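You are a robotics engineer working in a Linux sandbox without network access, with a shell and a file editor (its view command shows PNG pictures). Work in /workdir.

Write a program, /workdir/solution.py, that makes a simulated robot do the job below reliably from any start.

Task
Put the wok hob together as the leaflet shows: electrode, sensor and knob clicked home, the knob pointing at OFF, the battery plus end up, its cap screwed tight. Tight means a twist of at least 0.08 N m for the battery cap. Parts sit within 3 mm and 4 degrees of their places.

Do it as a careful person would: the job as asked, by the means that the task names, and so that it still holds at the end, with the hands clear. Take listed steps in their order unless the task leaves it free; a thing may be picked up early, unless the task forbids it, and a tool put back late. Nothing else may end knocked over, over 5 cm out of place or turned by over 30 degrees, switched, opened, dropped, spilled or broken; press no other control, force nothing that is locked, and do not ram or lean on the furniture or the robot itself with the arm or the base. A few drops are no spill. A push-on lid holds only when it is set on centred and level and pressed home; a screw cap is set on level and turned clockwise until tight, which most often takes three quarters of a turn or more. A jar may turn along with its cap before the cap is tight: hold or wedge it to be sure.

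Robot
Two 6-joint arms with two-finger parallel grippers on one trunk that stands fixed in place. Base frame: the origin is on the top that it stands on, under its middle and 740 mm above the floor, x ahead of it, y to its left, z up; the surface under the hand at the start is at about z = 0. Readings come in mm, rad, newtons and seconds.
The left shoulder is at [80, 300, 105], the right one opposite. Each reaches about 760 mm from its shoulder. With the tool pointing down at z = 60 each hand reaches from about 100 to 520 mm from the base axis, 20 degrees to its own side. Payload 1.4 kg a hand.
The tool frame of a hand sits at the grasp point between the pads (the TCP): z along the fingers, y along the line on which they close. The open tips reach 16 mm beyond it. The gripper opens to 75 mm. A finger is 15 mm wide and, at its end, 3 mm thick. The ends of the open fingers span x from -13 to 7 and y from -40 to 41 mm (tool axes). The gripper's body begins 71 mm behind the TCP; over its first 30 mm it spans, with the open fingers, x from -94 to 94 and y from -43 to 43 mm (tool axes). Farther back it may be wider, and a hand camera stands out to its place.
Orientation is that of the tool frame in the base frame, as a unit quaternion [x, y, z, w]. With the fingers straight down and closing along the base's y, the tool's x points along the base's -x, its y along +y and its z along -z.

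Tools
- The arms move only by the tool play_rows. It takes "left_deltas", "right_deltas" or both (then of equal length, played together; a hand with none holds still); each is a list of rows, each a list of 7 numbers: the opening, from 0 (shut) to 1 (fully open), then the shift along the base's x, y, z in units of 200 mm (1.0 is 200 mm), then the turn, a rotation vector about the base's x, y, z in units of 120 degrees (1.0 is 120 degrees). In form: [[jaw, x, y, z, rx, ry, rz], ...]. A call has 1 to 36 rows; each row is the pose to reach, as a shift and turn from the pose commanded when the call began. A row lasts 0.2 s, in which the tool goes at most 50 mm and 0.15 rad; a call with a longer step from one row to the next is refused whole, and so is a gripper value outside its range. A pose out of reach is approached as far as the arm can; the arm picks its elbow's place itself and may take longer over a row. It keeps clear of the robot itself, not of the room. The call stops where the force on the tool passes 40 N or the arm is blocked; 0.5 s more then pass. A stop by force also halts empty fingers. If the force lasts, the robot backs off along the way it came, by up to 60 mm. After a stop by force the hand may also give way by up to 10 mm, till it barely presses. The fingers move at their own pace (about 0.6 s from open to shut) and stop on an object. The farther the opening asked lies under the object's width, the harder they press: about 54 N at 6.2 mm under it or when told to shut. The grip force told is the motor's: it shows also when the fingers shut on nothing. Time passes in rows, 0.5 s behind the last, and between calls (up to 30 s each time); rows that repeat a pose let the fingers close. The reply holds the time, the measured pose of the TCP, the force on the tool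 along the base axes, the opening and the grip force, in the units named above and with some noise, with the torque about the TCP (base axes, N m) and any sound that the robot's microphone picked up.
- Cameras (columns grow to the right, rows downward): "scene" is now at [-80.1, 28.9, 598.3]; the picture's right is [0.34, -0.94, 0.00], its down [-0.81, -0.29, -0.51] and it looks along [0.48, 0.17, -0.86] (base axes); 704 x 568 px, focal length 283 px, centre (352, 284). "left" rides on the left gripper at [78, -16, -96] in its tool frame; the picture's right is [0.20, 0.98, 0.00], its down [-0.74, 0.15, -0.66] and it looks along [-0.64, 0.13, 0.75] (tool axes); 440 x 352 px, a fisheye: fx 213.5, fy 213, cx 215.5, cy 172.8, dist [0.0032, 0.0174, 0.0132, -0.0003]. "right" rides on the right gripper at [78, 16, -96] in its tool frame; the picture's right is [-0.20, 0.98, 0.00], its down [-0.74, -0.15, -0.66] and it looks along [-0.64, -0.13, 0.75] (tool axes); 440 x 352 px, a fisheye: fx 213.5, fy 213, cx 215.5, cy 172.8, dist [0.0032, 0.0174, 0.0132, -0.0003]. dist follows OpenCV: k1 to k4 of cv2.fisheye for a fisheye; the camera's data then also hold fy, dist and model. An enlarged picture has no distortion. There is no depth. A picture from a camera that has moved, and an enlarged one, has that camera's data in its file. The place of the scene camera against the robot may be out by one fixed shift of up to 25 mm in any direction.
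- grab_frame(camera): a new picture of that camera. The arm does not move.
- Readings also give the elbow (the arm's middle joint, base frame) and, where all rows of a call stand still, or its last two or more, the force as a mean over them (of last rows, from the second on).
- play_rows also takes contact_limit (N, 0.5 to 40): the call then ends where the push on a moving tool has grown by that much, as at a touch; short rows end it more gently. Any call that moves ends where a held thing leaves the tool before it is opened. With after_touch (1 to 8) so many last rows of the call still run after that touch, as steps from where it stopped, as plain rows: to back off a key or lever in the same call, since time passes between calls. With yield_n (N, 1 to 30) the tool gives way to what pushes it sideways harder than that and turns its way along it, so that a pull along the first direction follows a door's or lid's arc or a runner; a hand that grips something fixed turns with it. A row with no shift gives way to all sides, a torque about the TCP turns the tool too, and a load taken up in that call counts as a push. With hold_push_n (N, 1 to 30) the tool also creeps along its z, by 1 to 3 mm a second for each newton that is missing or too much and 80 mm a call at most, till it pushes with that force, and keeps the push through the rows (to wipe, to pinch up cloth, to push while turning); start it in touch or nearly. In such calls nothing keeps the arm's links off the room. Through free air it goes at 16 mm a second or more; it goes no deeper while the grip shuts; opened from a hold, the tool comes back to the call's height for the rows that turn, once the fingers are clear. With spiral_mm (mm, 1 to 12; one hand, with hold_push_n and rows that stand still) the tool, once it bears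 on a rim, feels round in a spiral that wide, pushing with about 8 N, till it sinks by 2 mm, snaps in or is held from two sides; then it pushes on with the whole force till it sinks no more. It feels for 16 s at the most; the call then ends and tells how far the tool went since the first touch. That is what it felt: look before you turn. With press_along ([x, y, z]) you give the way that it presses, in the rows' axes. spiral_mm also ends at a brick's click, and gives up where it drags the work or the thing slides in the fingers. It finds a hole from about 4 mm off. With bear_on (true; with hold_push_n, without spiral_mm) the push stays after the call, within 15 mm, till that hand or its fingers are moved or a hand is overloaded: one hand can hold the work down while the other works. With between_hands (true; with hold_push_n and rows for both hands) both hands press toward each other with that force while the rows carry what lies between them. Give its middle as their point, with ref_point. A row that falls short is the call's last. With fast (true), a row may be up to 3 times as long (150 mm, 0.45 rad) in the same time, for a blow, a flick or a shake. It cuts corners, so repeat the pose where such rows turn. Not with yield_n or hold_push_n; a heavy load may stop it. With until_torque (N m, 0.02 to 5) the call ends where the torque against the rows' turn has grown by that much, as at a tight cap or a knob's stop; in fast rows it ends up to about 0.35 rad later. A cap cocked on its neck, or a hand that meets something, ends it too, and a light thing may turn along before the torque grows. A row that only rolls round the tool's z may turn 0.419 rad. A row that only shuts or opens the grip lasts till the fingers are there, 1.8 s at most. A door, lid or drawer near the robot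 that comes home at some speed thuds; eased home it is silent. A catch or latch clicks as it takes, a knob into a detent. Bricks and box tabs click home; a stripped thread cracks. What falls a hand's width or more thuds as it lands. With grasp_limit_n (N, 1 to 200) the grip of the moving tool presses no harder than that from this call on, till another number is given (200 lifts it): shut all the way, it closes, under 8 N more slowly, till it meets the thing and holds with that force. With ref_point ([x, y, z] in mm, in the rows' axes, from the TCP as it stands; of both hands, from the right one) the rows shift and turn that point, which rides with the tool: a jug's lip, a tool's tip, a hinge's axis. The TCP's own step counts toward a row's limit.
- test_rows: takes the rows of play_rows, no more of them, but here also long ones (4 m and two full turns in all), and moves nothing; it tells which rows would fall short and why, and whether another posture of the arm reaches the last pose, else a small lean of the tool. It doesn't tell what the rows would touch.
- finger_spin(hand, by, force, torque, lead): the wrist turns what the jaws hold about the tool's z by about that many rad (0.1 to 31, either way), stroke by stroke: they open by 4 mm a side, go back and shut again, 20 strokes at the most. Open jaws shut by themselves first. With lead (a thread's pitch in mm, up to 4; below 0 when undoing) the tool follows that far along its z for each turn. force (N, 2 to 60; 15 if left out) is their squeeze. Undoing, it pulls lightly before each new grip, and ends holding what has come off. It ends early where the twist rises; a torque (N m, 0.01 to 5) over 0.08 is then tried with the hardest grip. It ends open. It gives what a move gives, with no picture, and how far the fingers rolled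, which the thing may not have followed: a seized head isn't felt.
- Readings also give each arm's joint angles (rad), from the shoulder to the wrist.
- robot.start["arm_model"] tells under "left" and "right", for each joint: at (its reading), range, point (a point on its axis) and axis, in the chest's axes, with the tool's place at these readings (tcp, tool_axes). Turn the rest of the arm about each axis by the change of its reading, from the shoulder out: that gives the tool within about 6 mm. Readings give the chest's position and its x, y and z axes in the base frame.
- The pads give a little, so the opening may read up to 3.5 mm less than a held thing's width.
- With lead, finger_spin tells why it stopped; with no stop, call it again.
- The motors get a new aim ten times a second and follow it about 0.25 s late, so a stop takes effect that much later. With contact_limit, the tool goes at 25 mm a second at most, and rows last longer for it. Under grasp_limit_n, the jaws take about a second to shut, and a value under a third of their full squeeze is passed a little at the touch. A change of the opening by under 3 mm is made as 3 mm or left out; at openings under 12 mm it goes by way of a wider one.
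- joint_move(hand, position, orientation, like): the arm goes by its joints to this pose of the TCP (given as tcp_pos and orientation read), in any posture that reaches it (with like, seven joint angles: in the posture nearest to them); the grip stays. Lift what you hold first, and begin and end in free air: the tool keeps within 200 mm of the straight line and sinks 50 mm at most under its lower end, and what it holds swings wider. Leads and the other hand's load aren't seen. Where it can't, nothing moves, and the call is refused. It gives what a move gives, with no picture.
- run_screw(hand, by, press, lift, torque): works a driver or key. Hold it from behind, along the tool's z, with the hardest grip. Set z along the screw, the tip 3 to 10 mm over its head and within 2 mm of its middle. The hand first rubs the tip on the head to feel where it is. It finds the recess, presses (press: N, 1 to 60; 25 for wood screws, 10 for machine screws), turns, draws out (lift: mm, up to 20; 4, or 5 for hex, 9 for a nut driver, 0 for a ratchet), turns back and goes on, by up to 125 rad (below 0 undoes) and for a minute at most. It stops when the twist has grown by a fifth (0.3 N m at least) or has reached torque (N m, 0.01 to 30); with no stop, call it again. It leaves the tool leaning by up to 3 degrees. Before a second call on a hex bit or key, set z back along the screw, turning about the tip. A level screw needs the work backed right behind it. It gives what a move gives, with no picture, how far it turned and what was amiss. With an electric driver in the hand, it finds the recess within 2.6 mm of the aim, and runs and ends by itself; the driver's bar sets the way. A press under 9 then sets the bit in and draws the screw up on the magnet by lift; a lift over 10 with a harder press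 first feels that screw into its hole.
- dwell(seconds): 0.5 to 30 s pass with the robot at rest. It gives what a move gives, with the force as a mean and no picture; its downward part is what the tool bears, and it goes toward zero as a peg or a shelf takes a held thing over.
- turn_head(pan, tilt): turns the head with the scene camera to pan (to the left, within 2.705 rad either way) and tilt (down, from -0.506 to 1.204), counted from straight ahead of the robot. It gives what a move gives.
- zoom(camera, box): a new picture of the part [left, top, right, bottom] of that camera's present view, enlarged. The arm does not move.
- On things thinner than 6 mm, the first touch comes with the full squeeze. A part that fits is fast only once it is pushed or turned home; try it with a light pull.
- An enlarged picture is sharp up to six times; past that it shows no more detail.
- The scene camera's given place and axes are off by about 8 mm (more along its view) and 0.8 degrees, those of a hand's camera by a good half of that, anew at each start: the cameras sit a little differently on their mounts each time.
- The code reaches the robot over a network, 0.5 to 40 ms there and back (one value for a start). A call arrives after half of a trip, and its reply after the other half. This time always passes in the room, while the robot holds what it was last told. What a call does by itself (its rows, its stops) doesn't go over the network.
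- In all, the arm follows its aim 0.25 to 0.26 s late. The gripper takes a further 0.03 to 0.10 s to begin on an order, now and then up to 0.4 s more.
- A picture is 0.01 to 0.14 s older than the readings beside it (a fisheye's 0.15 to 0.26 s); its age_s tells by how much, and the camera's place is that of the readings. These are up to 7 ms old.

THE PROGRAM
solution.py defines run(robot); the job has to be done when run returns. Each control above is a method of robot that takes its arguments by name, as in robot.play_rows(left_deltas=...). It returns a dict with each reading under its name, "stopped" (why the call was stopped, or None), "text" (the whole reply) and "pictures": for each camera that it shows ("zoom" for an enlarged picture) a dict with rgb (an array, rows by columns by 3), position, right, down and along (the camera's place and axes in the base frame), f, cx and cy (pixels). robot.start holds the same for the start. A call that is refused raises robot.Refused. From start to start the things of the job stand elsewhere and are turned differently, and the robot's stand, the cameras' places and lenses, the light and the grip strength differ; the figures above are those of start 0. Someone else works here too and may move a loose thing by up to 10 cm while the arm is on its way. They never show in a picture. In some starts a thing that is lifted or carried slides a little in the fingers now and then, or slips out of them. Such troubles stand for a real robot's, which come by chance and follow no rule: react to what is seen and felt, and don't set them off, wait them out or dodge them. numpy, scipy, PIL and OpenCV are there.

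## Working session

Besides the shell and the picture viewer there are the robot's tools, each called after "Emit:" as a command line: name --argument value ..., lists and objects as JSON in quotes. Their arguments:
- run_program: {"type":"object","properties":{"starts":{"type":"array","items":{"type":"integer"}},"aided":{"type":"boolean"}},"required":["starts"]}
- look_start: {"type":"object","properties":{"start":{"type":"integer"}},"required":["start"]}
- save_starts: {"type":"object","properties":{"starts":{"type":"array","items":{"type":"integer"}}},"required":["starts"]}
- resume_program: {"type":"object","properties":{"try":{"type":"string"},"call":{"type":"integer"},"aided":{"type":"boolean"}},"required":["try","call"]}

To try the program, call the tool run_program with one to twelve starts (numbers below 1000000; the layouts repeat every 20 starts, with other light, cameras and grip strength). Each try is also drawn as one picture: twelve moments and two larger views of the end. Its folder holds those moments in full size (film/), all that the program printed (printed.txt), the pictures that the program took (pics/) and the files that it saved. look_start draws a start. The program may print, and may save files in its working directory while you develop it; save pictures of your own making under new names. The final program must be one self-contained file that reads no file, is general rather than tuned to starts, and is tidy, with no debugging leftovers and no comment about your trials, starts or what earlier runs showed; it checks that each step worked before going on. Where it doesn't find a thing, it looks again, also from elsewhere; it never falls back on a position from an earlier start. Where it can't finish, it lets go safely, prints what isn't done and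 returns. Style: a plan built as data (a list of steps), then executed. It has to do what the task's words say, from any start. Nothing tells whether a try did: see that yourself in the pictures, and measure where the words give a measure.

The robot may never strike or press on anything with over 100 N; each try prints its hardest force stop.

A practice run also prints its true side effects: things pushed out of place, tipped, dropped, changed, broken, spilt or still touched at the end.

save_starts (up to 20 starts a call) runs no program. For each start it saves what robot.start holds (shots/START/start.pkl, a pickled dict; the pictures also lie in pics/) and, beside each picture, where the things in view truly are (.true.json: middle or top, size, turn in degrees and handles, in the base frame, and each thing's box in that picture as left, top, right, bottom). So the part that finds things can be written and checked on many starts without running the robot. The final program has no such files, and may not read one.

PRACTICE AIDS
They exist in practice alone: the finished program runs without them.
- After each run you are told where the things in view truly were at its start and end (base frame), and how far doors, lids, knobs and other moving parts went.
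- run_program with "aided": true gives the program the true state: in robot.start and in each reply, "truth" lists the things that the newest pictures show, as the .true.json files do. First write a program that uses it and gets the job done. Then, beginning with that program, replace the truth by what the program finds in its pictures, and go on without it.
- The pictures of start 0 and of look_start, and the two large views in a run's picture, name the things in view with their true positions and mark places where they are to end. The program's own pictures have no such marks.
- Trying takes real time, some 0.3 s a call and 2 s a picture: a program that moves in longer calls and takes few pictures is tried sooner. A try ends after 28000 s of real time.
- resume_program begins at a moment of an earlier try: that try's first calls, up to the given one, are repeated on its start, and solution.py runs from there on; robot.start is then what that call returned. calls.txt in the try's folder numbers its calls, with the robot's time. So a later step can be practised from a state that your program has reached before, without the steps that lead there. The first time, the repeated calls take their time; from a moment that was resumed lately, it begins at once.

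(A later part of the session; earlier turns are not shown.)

View /workdir/pics/m.png

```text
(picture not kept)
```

```bash
cd /workdir; cat src/h_plan.py
```

```text
# ---------------------------------------------------------------- choosing arm, hold and stopovers

LIFT = 30.0         # how far over a thing the hand arrives and leaves
STOPOVER_COST = 6.0


@dataclass
class Carry:
    """One arm takes a part with one hold and brings it from the pose source to the pose target."""
    arm: Arm
    hold: np.ndarray
    grip: Grip
    source: np.ndarray
    target: np.ndarray
    final: bool


def raised(tools, by):
    """Tool poses drawn back the way, nearest to upward, in which open fingers leave what lies between them."""
    tools = tools.copy()
    tools[..., :3, 3] += by * unit(Z - tools[..., 2:3, 1] * tools[..., :3, 1])
    return tools


def squared(part, in_hand):
    """The part's pose in the hand once the pads have centred it and turned it square to themselves."""
    hold = inv(in_hand)
    regular = part.spins[:, None] @ np.array([h for h, *_ in part.regular_holds])
    nearest = regular.reshape(-1, 4, 4)[norm((regular - hold)[..., :3, :] * [20, 40, 20, 1], axis=(-1, -2)).argmin()]
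    across = nearest[:3, 1] if abs(nearest[2, 1]) > 0.5 else unit(hold[:3, 1] * [1, 1, 0])
    pad = apply(hold, PAD)
    pad += across * (across @ (apply(nearest, PAD) - pad))
    return inv(pose(rot(swing(hold[:3, 1], across)) @ hold[:3, :3], pad) @ pose(p=-PAD))


class Stop:
    """A pose of a part, with what it costs an arm to take it or leave it there with each of its holds."""

    def __init__(self, cell, part, T, rise=LIFT, effort=0.0, slant=95, elbow_room=5):
        self.cell, self.part, self.T, self.rise, self.elbow_room = cell, part, T, rise, elbow_room
        self.arms, eye = list(cell.arms.values()), cell.camera_pose('scene')[:3, 3]
        self.tools = T @ part.spins @ part.holds[:, None]
        self.table = np.full((2,) + self.tools.shape[:2], np.inf)
        self.checked = np.zeros(self.table.shape, bool)
        for arm, table in zip(self.arms, self.table):
            bulges = [(-94, 45, -66), (-94, -45, -66), (-90, 0, -53), *apply(arm.told_mount, CAMERA_CASE.corners)]
            heights = place(self.tools, bulges + [(5, 0, 15.7), (-6.5, 0, 15.7)])[..., 2]
            fit = (heights[..., :-2].min(-1) > 4) & (heights[..., -2:].min(-1) > 0.5)
            fit &= self.tools[..., 2, 2] < -np.cos(slant * DEG)
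            tools = self.tools[fit]
            q = arm.joints(tools)
            slack = np.minimum(arm.slack(q), arm.slack(arm.joints(raised(tools, rise))) + 0.04)
            frames = arm.frames(q)
            lever = norm((tools[:, :3, 3] - frames[3][:, :3, 3])[:, :2], axis=1)
            hidden = (norm(np.cross(arm.balls(frames) - eye, unit(T[:3, 3] - eye)), axis=2) < arm.radii + 8).any(1)
            cost = 0.1 / np.maximum(slack, 0.01) + 0.15 * q[:, 5] ** 2 + (0.2 + effort) * (lever / 100) ** 2 + 0.7 * hidden
            table[fit] = np.where(slack > 0.06, cost + 2 * cell.setbacks_near(tools) ** 2, np.inf)
        self.reachable = np.isfinite(self.table)

    @property
    def costs(self):
        return self.table.min(2)

    def confirm(self, hand, hold, onward):
        """Tells whether the hold's best entry has been checked for collisions; if not, checks the most promising ones."""
        if self.checked[hand, hold, self.table[hand, hold].argmin()]:
            return True
        arm, table = self.arms[hand], self.table[hand]
        grip = self.part.hold_grips[hold]
        alike = np.array([g is grip for g in self.part.hold_grips])[:, None]
        promise = np.where(alike & ~self.checked[hand], table + onward[hand][:, None], np.inf)
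        promise[hold, table[hold].argmin()] = 0
        entries = np.unravel_index(np.argsort(promise, None)[:min(40, np.isfinite(promise).sum())], table.shape)
        self.checked[hand][entries] = True
        ease = self.ease(arm, self.tools[entries], grip, 0)
        table[entries] += np.where(ease.min(0) > 0, 1.5 * (np.maximum(1 - ease, 0) ** 2).sum(0), np.inf)
        return False

    def ease(self, arm, tools, grip, hopeless):
        """The room, at these poses and on the way out, for fingertips, hand and arm: 0 is just enough, 1 is ample."""
        cell, part, opening = self.cell, self.part, grip.width + grip.spare
        points = arm.hand_points(opening, True)
        tips = points[:, 2] > -15
        own, others = [(part.solids, self.T)], cell.things([part]) + cell.feet() + [(KEEP_CLEAR, WORLD)]
        ease = np.ones((3, len(tools)))
        for rise in (0, 6, 14, self.rise):
            left = np.flatnonzero(ease.min(0) > hopeless)
            if not len(left):
                break
            at = raised(tools[left], rise)
            ends = place(at, points[tips])
            rooms = [(np.min([distance(others, ends, 3) - 0.6, distance(own, ends, 3), 2 * ends[..., 2] - 1], (0, 2))) / 2]
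            if rise in (0, self.rise):
                hand, body = cell.room(arm, arm.joints(at), points[~tips], own + others, 12, opening, PARKED)
                rooms += [(hand - 4) / 8, (body - self.elbow_room) / 15]
            ease[:len(rooms), left] = np.minimum(ease[:len(rooms), left], np.nan_to_num(rooms, nan=-9))
        return ease

    def squeeze_in(self):
        """For a part in a tight spot: the roomiest of holds that are a little askew, with the fingers barely open."""
        found = []
        for (hand, arm), grip in itertools.product(enumerate(self.arms), self.part.grips):
            tools = self.tools[self.reachable[hand] & np.array([g is grip for g in self.part.hold_grips])[:, None]]
            if len(tools):
                grip = replace(grip, spare=6)
                merit, tool = roomiest([self], arm, grip, tools, np.r_[3.5, 2.5, 1, np.array([8, 6, 12]) * DEG])
                note('squeeze', arm.hand, grip.width, merit)  # dev
                if merit > -0.6:
                    found.append((hand, (inv(self.T) @ tool, grip, 4 + grip.cost - 6 * merit)))
        return found


def roomiest(stops, arm, grip, tools, limits):
    """The merit and the pose of the tool, within limits of one of the given ones, that has most room at all the stops."""
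    cell = stops[0].cell
    random = np.random.default_rng(len(cell.setbacks))
    tools, askew = random.choice(tools, 300), np.zeros((300, 6))
    for stride in (0.5, 0.5, 0.3, 0.2, 0.1):
        askew = np.clip(askew + stride * random.normal(size=askew.shape), -1, 1)
        tried = tools @ pose(p=PAD) @ np.array([nudge(v * limits) for v in askew]) @ pose(p=-PAD)
        merit = np.ones(len(tried))
        for stop in stops:
            at = stop.T @ inv(stops[0].T) @ tried
            merit[np.minimum(*(arm.slack(arm.joints(raised(at, by))) for by in (0, stop.rise))) < 0.03] = -9
            merit[merit > -9] = np.minimum(merit[merit > -9], stop.ease(arm, at[merit > -9], grip, -2).min(0))
        merit -= 0.1 * (askew ** 2).sum(1) + 0.1 * np.minimum(cell.setbacks_near(tried), 3)
        best = np.tile(np.argsort(-merit)[:15], 8)
        tools, askew = tools[best], askew[best]
    return merit[best[0]], tried[best[0]]


def free_spots(cell, part):
    """Places to put a part down for a while, with room all round: on the table, the board and the hob's case."""
    spots = [(x, y, 0) for x in (-200, -235) for y in range(-400, 401, 25)]
    spots += [(x, y, 12) for x in range(-125, 51, 25) for y in range(-350, 351, 25)]
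    spots = np.array(spots + [apply(cell.hob, (-105, 0, CASE_TOP))], float)
    ring = np.array([T[:3, 0] for T in turns(12)]) * (part.reach + 8)
    things = cell.things([part]) + [(KEEP_CLEAR, WORLD)] + cell.feet()
    under = spots[:, None] + ring - Z
    borne = (np.minimum(distance(cell.fixtures(), under, 5), under[..., 2]) < 0).all(1)
    room = np.zeros(len(spots))
    free = borne
    for extra in range(-int(part.reach), 50, 6):
        around = spots[:, None] + np.array([T[:3, 0] for T in turns(36)]) * (part.reach + extra)
        free = free & (np.minimum(distance(things, around + 7 * Z, 6), distance(things, around + 18 * Z, 6)) > 4).all(1)
        room[free] = extra
    kept = []
    for i in np.argsort(np.abs(spots[:, 1] - cell.middle_line) / 100 - room):
        if room[i] > 8 and all(norm(spots[i] - other) > 110 for other in kept):
            kept.append(spots[i])
    return kept


def cheapest_carry(part, stops):
    """The first carry of the cheapest way from stops[0] to stops[1], by way of any of the others, and its cost."""
    tolls = [np.inf, np.inf] + [STOPOVER_COST + sum(norm(stop.T[:3, 3] - end.T[:3, 3]) for end in stops[:2]) / 300
                                for stop in stops[2:]]
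    while True:
        costs = np.array([stop.costs for stop in stops])
        # onward[k]: the cost of finishing from each hold with at most k stopovers; hence[k]: the same from each stop.
        onward, hence = [costs[1] + part.hold_costs], []
        for _ in range(3 if len(stops) > 2 else 0):
            hence.append((costs + onward[-1]).min((1, 2)) + tolls)
            onward.append(np.minimum(onward[0], (costs + hence[-1][:, None, None]).min(0) + part.hold_costs))
        total = (costs[0] + onward[-1]).min()
        if not np.isfinite(total):
            return None, total
        here, legs, sure = 0, [], True
        for k in reversed(range(len(onward))):
            hand, hold = np.unravel_index((costs[here] + onward[k]).argmin(), onward[k].shape)
            there = 1 if onward[0][hand, hold] <= onward[k][hand, hold] else (costs[:, hand, hold] + hence[k - 1]).argmin()
            sure &= stops[here].confirm(hand, hold, onward[k])
            sure &= stops[there].confirm(hand, hold, costs[here] + part.hold_costs)
            legs.append((hand, hold, there))
            here = there
            if there == 1:
                break
        if sure:
            hand, hold, there = legs[0]
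            source, target = (s.T @ part.spins[s.table[hand, hold].argmin()] for s in (stops[0], stops[there]))
            note(part.name, 'cost', total, [('LR'[a], round(np.arctan2(-part.holds[h][2, 0], -part.holds[h][2, 2]) / DEG), part.hold_grips[h].width, round(float(part.hold_costs[h]), 1), stops[t].T[:3, 3].round().tolist() if t > 1 else '') for a, h, t in legs])  # dev
            return Carry(stops[0].arms[hand], part.holds[hold], part.hold_grips[hold], source, target, there == 1), total


def stopovers(cell, part):
    stops = []
    for spot, tilt in itertools.product(free_spots(cell, part), part.rests):
        may_roll_off = tilt == 90 and spot[2] > 50
        if (tilt == part.rests[0] or part.T[2, 2] < np.cos((tilt - 40) * DEG)) and not may_roll_off:
            yaws = range(0, 360, 45) if tilt == 90 else range(0, 360 // part.symmetry, 30)
            stops += [Stop(cell, part, part.resting(spot, tilt * DEG, yaw * DEG)) for yaw in yaws]
    return stops


def carry_with(cell, part, holds, seat, to_seat):
    """The best carry with one of some special holds, each given with its hand; it ends at the seat only if to_seat."""
    part.set_holds([hold for _, hold in holds])
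    stops, regular = [Stop(cell, part, part.T), Stop(cell, part, *seat)], len(part.regular_holds)
    stops[0].table[:], stops[0].checked[:] = np.inf, True
    for number, (hand, _) in enumerate(holds, regular):
        stops[0].table[hand, number, 0] = 0
    if not to_seat:
        stops[1].table[:, regular:] = np.inf
    return cheapest_carry(part, stops)[0] or cheapest_carry(part, stops + stopovers(cell, part))[0]


def plan_press(cell, part, seat):
    """The carry that presses a part home by its shoulder, or None."""
    part.set_holds(part.shoulder.holds())
    stops = [Stop(cell, part, part.T), Stop(cell, part, *seat)]
    stops[0].table[:, :len(part.regular_holds)] = np.inf
    return cheapest_carry(part, stops)[0]


def plan_carry(cell, part, seat):
    """The next carry that brings a part toward its seat, which is given by the arguments of a Stop, or None."""
    part.set_holds()
    stops = [Stop(cell, part, part.T), Stop(cell, part, *seat)]
    carry, cost = cheapest_carry(part, stops)
    if cost > STOPOVER_COST + 6:
        carry, cost = cheapest_carry(part, stops + stopovers(cell, part))
    if carry is None and part.squeezes < 3:
        part.squeezes += 1
        carry = carry_with(cell, part, stops[0].squeeze_in(), seat, False)
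    return carry


def ways_out(cell, part, foot):
    """The shifts by which a part that rests on the point foot can slide, those that end most in the open first."""
    things = cell.things([part]) + cell.feet() + [(KEEP_CLEAR, WORLD)]
    shifts = np.array([T[:3, 0] * length for T in turns(24) for length in (25, 55)])
    path = apply(part.T, part.hull) + 3 * Z + np.multiply.outer(np.linspace(0, 1, 8), shifts[:, None])
    room = distance(things, path, 2).min(2)
    borne = (distance(cell.fixtures(), foot + shifts - 3 * Z, 5) < 0) | (foot[2] < 3)
    shifts = shifts[borne & (room > room[0] - 1).all(0)]
    around = foot + [T[:3, 0] * (part.reach + out) + Z * out for T in turns(16) for out in (10, 30, 50)]
    columns = [([tube(0, 80, -50, 150, None, arm.foot)], arm.base()) for arm in cell.arms.values()]
    gain = (distance(things + columns, around + shifts[:, None], 10) - distance(things + columns, around, 10)).mean(1)
    return shifts[np.argsort(-gain)[:(gain > 0).sum()]]


def plan_shove(cell, part):
    """An arm, a pose of its shut fingertips behind the part and the shift that slides the part into the open, or None."""
    hull, shut, best = apply(part.T, part.hull), Grip(0, (), spare=0), (-0.45, None)
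    foot = np.r_[part.centre[:2], hull[:, 2].min()]
    for shift in ways_out(cell, part, foot):
        way = unit(shift)
        behind = foot + 8 * Z + way * (((hull - foot) @ way).min() - 9)
        tools = [pose(rot(way * lean * DEG) @ rot(Z * heading(way)), behind) @ face @ pose(rot(Y * np.pi)) @ pose(p=-PAD)
                 for lean in range(-60, 61, 10) for face in turns(4)]
        stops = [Stop(cell, part, moved(part.T, offset), elbow_room=2) for offset in np.linspace(0, shift, 3)]
        for arm in cell.arms.values():
            merit, tool = roomiest(stops, arm, shut, tools, np.r_[2, 2, 2, np.full(3, 30 * DEG)])
            note('SHOVE', part.name, arm.hand, shift, merit)  # dev
            best = max(best, (merit, (arm, tool, shift)), key=first)
        if best[0] > -0.15:
            break
    return best[1]
```

```bash
cd /workdir; cat src/i_work.py
```

```text
# ---------------------------------------------------------------- taking a part and putting it in

TIGHT = 0.25    # N m: well over what the cap needs, so that the joints' friction can't pass for it


@dataclass
class Step:
    """One line of the leaflet: a part and its seat."""
    part: str
    place: tuple            # the seat's x and y on the hob
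    height: float           # of the part's foot when it is home
    depth: float            # how far it slides from its first touch till it is home
    rise: float             # how far over its seat it is brought in
    into: str = None        # the loose part, if any, into which it fits closely
    fixing: str = None      # 'click' or 'screw', if it doesn't simply rest there
    drop: float = 0.0       # how much of its way it goes after the fingers have let go
    play: float = 0.0       # how loosely it sits there

    def place_on(self, hob):
        return hob @ pose(p=(*self.place, self.height))

    def seat(self, cell):
        """Where the part is to be put: at its place, but centred on the part that it fits into."""
        T = self.place_on(cell.hob)
        if self.into and cell.parts[self.into].seated:
            T[:2, 3] += np.clip(cell.parts[self.into].centre[:2] - T[:2, 3], -1.2, 1.2)
        return T

    def stop(self, cell):
        """The seat as the arguments of a Stop."""
        return (moved(self.seat(cell), Z * self.drop), self.rise, 0.5 * (self.fixing == 'click'),
                10 if self.fixing == 'screw' else 95)

    def offset(self, cell, T):
        """How far the part at T is from its place: sideways, upward, in tilt and in turn (mm and degrees)."""
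        part, seat = cell.parts[self.part], self.place_on(cell.hob)
        shift = apply(T, part.middle) - apply(seat, part.middle)
        turn = 0 if part.round else wrap(heading(T[:3, 0]) - heading(seat[:3, 0]), 2 * np.pi / part.symmetry)
        return np.array([norm(shift[:2]), shift[2], norm(swing(T[:3, 2], seat[:3, 2])) / DEG, turn / DEG])

    def is_in(self, cell):
        """Whether the part sticks in its seat, if not yet home."""
        return bool((np.abs(self.offset(cell, cell.parts[self.part].T)) < (2.5, 6, 6, 3)).all())

    def is_done(self, cell):
        """Whether the part is home. One that can be taken again is worth another try if it is only just near enough."""
        part = cell.parts[self.part]
        aside = min(1.6 + 0.25 * part.attempts, 2.8) + self.play
        limits = {'click': (2.6, 2.2, 5, 3), 'screw': (3, 3, 6, 3),
                  None: (aside, 2 + self.play / 4, 3 + self.play, 3)}[self.fixing]
        return (part.T is not None and (part.fast or not self.fixing)
                and bool((np.abs(self.offset(cell, part.T)) < limits).all()))


class Handling:
    """One carry of a part, from taking hold of it to letting go."""

    def __init__(self, cell, step, carry):
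        self.cell, self.step, self.part, self.carry, self.arm = cell, step, cell.parts[step.part], carry, carry.arm
        self.opening = carry.grip.width + carry.grip.spare
        self.origin = None      # the tool's pose where the part was taken, as long as the hand alone bears the part

    @property
    def felt(self):
        """The held part's pose by the arm's readings."""
        return self.arm.tool @ self.part.in_hand

    def run(self):
        """Does the carry. However it goes, the hand ends open, above the part."""
        self.approach()
        self.cell.link.heard.clear()
        try:
            self.take()
            self.deliver()
        except MISHAPS:
            self.cell.setbacks += [self.arm.tool, raised(self.arm.tool, -LIFT)]
            self.put_back()
            raise
        finally:
            self.release()

    def deliver(self):
        step, target = self.step, self.carry.target
        if not (step.fixing and step.is_in(self.cell)):
            self.lift()
            target = self.bring()
            if not self.carry.final:
                return self.lower(target)
            self.insert(target)
        if step.fixing:
            getattr(self, step.fixing)(target)

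    # ------------------------------------------------------------ taking hold

    def approach(self):
        """Comes down over the part and measures where it is."""
        cell, arm, part, hold = self.cell, self.arm, self.part, self.carry.hold
        part.T = self.carry.source
        cell.park(cell.other(arm))
        cell.setbacks.append(part.T @ hold)
        cell.travel(arm, arm.joints(raised(part.T @ hold, LIFT)), self.opening)
        lean = 1 if abs(part.T[2, 2]) > 0.999 else 4
        doubt = 1.5, 1.5, 0.2 + 0.3 * lean, lean, lean, 3
        for _ in range(2 if self.carry.grip.spare < 8 else 1):
            cell.tag = 'pre'  # dev
            T = observe(cell, arm, part, [part.T], doubt)
            surprise = T is not None and (norm(apply(T, part.middle) - part.centre) > 6 or T[:3, 2] @ part.T[:3, 2] < 0)
            if surprise:
                T = observe(cell, arm, part, [T], doubt, least=(SURE_SHARE + LEAST_SHARE) / 2)
            if T is None:
                note('true', _true(part.name), part.centre)  # dev
                part.lose()
                raise Trouble(f'the {part.name} is not where it was')
            if surprise:
                part.T = part.tidy(T)
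                raise Trouble(f'the {part.name} lies otherwise than it seemed')
            part.T = T
            note('true', _true(part.name), part.centre)  # dev
            arm.settle(raised(T @ hold, 14), within=(0.7, 2))
        cell.setbacks.pop()

    def take(self):
        arm, part = self.arm, self.part
        if norm(arm.settle(part.T @ self.carry.hold, within=(0.6, 0.8))) > 2.5:
            raise Trouble(f'the fingers do not get down around the {part.name}')
        arm.grip(0)
        part.in_hand, arm.load = squared(part, inv(arm.tool) @ part.T), part
        note('grip', arm.opening, arm.read('grasp_force'), arm.read('force'))  # dev
        self.check_grip()

    def check_grip(self):
        grip = self.carry.grip
        if grip is not self.part.shoulder and not -min(4.5, grip.width / 2) < self.arm.opening - grip.width < 2.5:
            raise Trouble(f'the {self.part.name} is not between the pads')

    def lift(self):
        self.origin, self.part.fast = self.arm.tool, False
        self.arm.steer(raised(self.origin, LIFT + 4), rest=2)
        self.watch()

    def watch(self, *also):
        """Measures how the part lies in the hand."""
        self.check_grip()
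        self.cell.tag = 'held'  # dev
        tool = self.arm.tool @ pose(p=PAD)
        guesses = [tool @ pose(rot(Y * swivel * DEG)) @ inv(tool) @ self.felt for swivel in (0, -10, 10, -22, 22)]
        T = observe(self.cell, self.arm, self.part, guesses, (2, 2, 2, 4, 4, 4), also)
        if T is None:
            raise Trouble(f'the {self.part.name} is not seen in the hand')
        self.part.T = self.facing(T)
        self.part.in_hand = inv(self.arm.tool) @ self.part.T
        note('true', _true(self.part.name), self.part.centre, np.arccos(T[2, 2]) / DEG)  # dev

    # ------------------------------------------------------------ carrying

    def facing(self, target):
        """The target, for a round part turned as the part is now."""
        if not self.part.round:
            return target
        return pose(rot(swing(self.felt[:3, 2], target[:3, 2])) @ self.felt[:3, :3], target[:3, 3])

    def adapt(self):
        """Plans the carry anew if the part has slid in the fingers; tells whether it did."""
        hold, hand = inv(self.part.in_hand), list(self.cell.arms).index(self.arm.hand)
        slide = gap(self.carry.hold @ pose(p=PAD), hold @ pose(p=PAD))
        amount = max(norm(slide[:3]), norm(slide[3:]) / DEG / 2)
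        if amount < 3.5:
            return False
        note('SLID', slide[:3], slide[3:] / DEG)  # dev
        carry = carry_with(self.cell, self.part, [(hand, (hold, self.carry.grip, 0))], self.step.stop(self.cell), True)
        if carry is None and amount > 7:
            raise Trouble(f'the {self.part.name} has slid too far in the fingers')
        self.carry = carry or self.carry
        return carry is not None

    def bring(self):
        """Carries the part over its target and lines it up there by eye; returns the target as it is lined up."""
        arm, part, looks = self.arm, self.part, 0
        for _ in range(12):
            looks = 0 if self.adapt() else looks
            final, target = self.carry.final, self.carry.target
            rise, hover = (self.step.rise, self.step.depth - self.step.drop + 3) if final else (LIFT, 5)
            if looks == 0:
                self.cell.travel(arm, arm.joints(moved(target, Z * rise) @ self.carry.hold))
                self.check_grip()
                arm.settle(moved(target, Z * max(hover + 6, rise - 14)) @ self.carry.hold, within=(2, 3))
            else:
                target = self.facing(target)
                if looks > 1 and norm(gap(self.felt, target)[:2]) < 0.55:
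                    return target
                arm.settle(moved(target, Z * hover), part.in_hand, (0.3, 1.5) if final else (2, 2))
                if looks > 3 or not final:
                    return target
            self.watch(apply(target, part.hull))
            looks += 1
        raise Trouble(f'the {part.name} keeps sliding in the fingers')

    def lower(self, target, mouth=np.inf, floor=-8.0):
        """Lets the part sink till something bears it or it is down to floor; tells how far over the target that is."""
        height = gap(target, self.felt)[2]
        goal = moved(target, Z * height)
        while height > floor:
            goal = moved(goal, -Z * (1.5 if height > mouth - 3 else 3))
            self.arm.steer(goal @ inv(self.part.in_hand))
            height, miss = gap(target, self.felt)[2], gap(self.felt, goal)
            note('  h', gap(target, goal)[2], height, miss[:2], miss[3:] / DEG, self.arm.read('force'))  # dev
            if miss[2] < -5:
                break
            self.arm.correct(np.clip(miss, -1.5, 1.5) * [0.5, 0.5, 0, 0.25, 0.25, 0.25], goal[:3, 3])
        return height

    # ------------------------------------------------------------ seating

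    def push(self, target, force):
        """Bears down on the part where it is; tells how far over the target it then is."""
        self.check_grip()
        here = moved(target, Z * (gap(target, self.felt)[2] - 1.5))
        self.arm.steer(here @ inv(self.part.in_hand), -force * Z, rest=2)
        note('  F', force, gap(target, self.felt) * [1, 1, 1, 57, 57, 57], self.arm.read('force'), self.arm.read('ft_torque'))  # dev
        return gap(target, self.felt)[2]

    def feel_around(self, target, mouth):
        """Bears lightly on the part and wiggles it along a spiral till it sinks; tells how far over the target it is."""
        for i in range(24):
            spot = moved(target, rot(Z * 3.3 * np.sqrt(i)) @ X * 0.45 * np.sqrt(i), Z * (-1) ** i * 4 * DEG)
            if self.arm.slack(self.arm.joints(spot @ inv(self.part.in_hand))) < 0:
                continue
            if self.push(spot, 4) < mouth - 3:
                break
            self.arm.correct(np.clip(gap(self.felt, spot), -1.5, 1.5) * [0.4, 0.4, 0, 0.2, 0.2, 0], spot[:3, 3])
        return self.push(target, 3)

    def insert(self, target):
        """Slides the part into its seat, lining it up anew whenever it stays on the rim."""
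        mouth, floor = self.step.depth - self.step.drop, 2 if self.step.drop else -8
        for _ in range(4):
            height = self.lower(target, mouth, floor)
            if height > mouth - 3:
                height = self.feel_around(target, mouth)
            if height < mouth - 3:
                break
            self.watch(apply(target, self.part.hull))
            height = gap(target, self.felt)[2]
            note('STALL', gap(target, self.felt)[:3])  # dev
            if height < mouth - 3:
                break
            self.arm.settle(moved(target, Z * (mouth + 3)), self.part.in_hand, (0.3, 1.5))
        else:
            raise Trouble(f'the {self.part.name} does not go into its seat')
        self.origin = None
        if self.step.drop:
            height = self.lower(target, mouth, floor)
        for force in (2, 4, 6, 8):
            if height > max(floor, 1):
                height = self.push(target, force)

    def listen(self):
        """Whether the part is fast, going by the last sound: it snaps as it goes home and pops as it comes loose."""
        heard = self.cell.link.heard
        if heard and self.step.fixing == 'click':
            self.part.fast = heard[-1] != 'pop'
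        heard.clear()
        return self.part.fast

    def click(self, target):
        """Presses harder and harder till the part snaps in or the pads slide. If it stays silent, a light pull decides."""
        part, firm, heights = self.part, self.carry.grip is self.part.shoulder, []
        part.fast, part.presses = False, part.presses + 1
        for force in range(9, 37 if firm else 28, 3):
            if self.listen() or heights and heights[-1] < (-6 if firm else np.clip(heights[0], 0, 3) - 3):
                break
            heights.append(self.push(target, force))
        if not self.listen() and part.presses > 1:
            home = self.push(target, 2)
            part.fast = self.push(target, -4) < home + 2 < 5

    def free_turns(self, tool, target, stride):
        """The poses through which the tool can go on turning about the target's axis, a stride at a time."""
        tools = np.array([target @ pose(rot(Z * stride * i)) @ inv(target) @ tool for i in range(1, 17)])
        q = self.arm.joints(tools)
        free = self.arm.slack(q) > 0.05
        rooms = self.cell.room(self.arm, np.nan_to_num(q), self.arm.hand_points(60, False), opening=60)
        return list(tools[np.cumprod(free & (np.minimum(*rooms) > 3)) > 0])

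    def turn(self, target, angle):
        """Turns the cap by up to an angle, stroke by stroke. Tells how far it went if it came tight, else None."""
        arm, part, stride, turned = self.arm, self.part, np.copysign(20 * DEG, angle), 0.0
        level = moved(target, 2 * Z)
        for _ in range(12):
            for tool in self.free_turns(self.facing(level) @ inv(part.in_hand), target, stride):
                twists, turned = [], turned + stride
                while len(twists) < 2 and all(twist > TIGHT for twist in twists):
                    tool[2, 3] = arm.tool[2, 3]
                    arm.steer(moved(tool, turn=Z * stride / 8 * len(twists)), -2.5 * Z, rest=1, stride=25)
                    twists.append(arm.read('ft_torque')[2])
                note('  turn', turned / DEG, twists, gap(target, self.felt)[:3], arm.read('force'))  # dev
                if min(twists) > TIGHT:
                    return turned
                if abs(turned) >= abs(angle):
                    return None
            arm.steer(arm.tool)
            arm.grip(60)
            upright = pose(rot(swing(arm.tool[:3, 2], -Z)) @ arm.tool[:3, :3], apply(level, 14 * Z)) @ pose(p=-PAD)
            back = [upright] + self.free_turns(upright, target, -stride)
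            for tool in back:
                arm.steer(tool, stride=25)
            arm.settle(back[-1], within=(0.8, 1.5))
            arm.grip(0)
            part.in_hand = inv(back[-1]) @ level
            self.check_grip()
        return None

    def screw(self, target):
        """Screws the cap tight; if it jams before it is down, backs it off and begins again."""
        for _ in range(3):
            turned = self.turn(target, -4 * 2 * np.pi)
            if turned is None:
                break
            self.arm.steer(self.arm.tool, rest=1)
            self.part.in_hand = inv(self.arm.tool) @ self.facing(moved(target, Z))
            self.watch()
            note('SCREWED', turned / DEG, self.step.offset(self.cell, self.part.T))  # dev
            self.part.fast = abs(turned) > 3 * np.pi or self.step.offset(self.cell, self.part.T)[1] < 1.8
            if self.part.fast:
                return
            self.turn(target, 60 * DEG - turned)
        raise Trouble(f'the {self.part.name} does not come tight')

    # ------------------------------------------------------------ letting go

    def put_back(self):
        """Sets a part that the hand still bears down where it came from, or else right below the hand."""
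        arm = self.arm
        if self.origin is None:
            return
        arm.grip(0)
        if arm.opening < 1.5:
            return
        with suppress(Trouble):
            arm.settle(raised(arm.tool, 20), within=(4, 4))
        with suppress(Trouble):
            self.cell.travel(arm, arm.joints(raised(self.origin, LIFT)))
            arm.settle(raised(self.origin, 20), within=(2, 1.5))
        with suppress(Trouble):
            self.lower(moved(self.felt, -Z * apply(self.felt, self.part.hull)[:, 2].min()))

    def release(self):
        """Takes the push off the part, opens the fingers, leaves upward and looks where the part has come to rest."""
        cell, arm, part = self.cell, self.arm, self.part
        with suppress(Trouble):
            if arm.load is not None:
                part.T = self.felt
                arm.steer(arm.tool, -Z * (1 + part.weight))
        tool, arm.load = arm.tool, None
        for move in (lambda: arm.steer(tool), lambda: arm.grip(max(self.opening, arm.opening + 4)),
                     lambda: arm.steer(raised(tool, LIFT / 2)), lambda: arm.settle(raised(tool, LIFT + 4), within=(6, 6))):
            with suppress(Trouble):
                move()
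        self.listen()
        cell.tag = 'put'  # dev
        home = moved(self.carry.target, -Z * self.step.drop * self.carry.final)
        near = norm(apply(self.carry.target, part.middle) - part.centre) < 30
        T = observe(cell, arm, part, [home] * int(near) + [part.T], (1.5, 1.5, 1.5, 1.2, 1.2, 3),
                    least=0.4 if near and self.origin is None else LEAST_SHARE)
        if T is None:
            part.lose()
        else:
            part.T = part.tidy(T)
        note('PUT', part.name, T is not None and self.step.offset(cell, T), _true(part.name))  # dev


def set_aside(cell, part):
    """Takes a part off the hob to a free spot; tells whether there was a way to do so."""
    part.attempts += 1
    for x, y, z in (apply(inv(cell.hob), spot) for spot in free_spots(cell, part)):
        step = Step(part.name, (x, y), height=z, depth=7, rise=LIFT)
        carry = plan_carry(cell, part, step.stop(cell))
        if carry:
            part.seated = False
            Handling(cell, step, carry).run()
            return True
    return False


def shove(cell, part):
    """Slides a part that no hold gets at into the open."""
    plan, part.squeezes = plan_shove(cell, part), 0
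    try:
        if plan is None:
            cell.setbacks.append(part.T)
            part.attempts += 2
            raise Trouble(f'no hold brings the {part.name} to its seat')
        arm, tool, shift = plan
        cell.setbacks.append(tool)
        cell.park(cell.other(arm))
        cell.travel(arm, arm.joints(raised(tool, LIFT)), 0)
        if observe(cell, arm, part, [part.T], (1.5, 1.5, 1, 3, 3, 3)) is None:
            raise Trouble(f'the {part.name} is not where it was')
        with suppress(Trouble):
            for offset in np.linspace(0, shift, int(norm(shift) / 8)):
                if norm(arm.settle(moved(tool, offset), within=(2.5, 1.2))) > 6:
                    break
        arm.steer(raised(moved(arm.tool, -4 * unit(shift)), LIFT))
    finally:
        part.lose()
```

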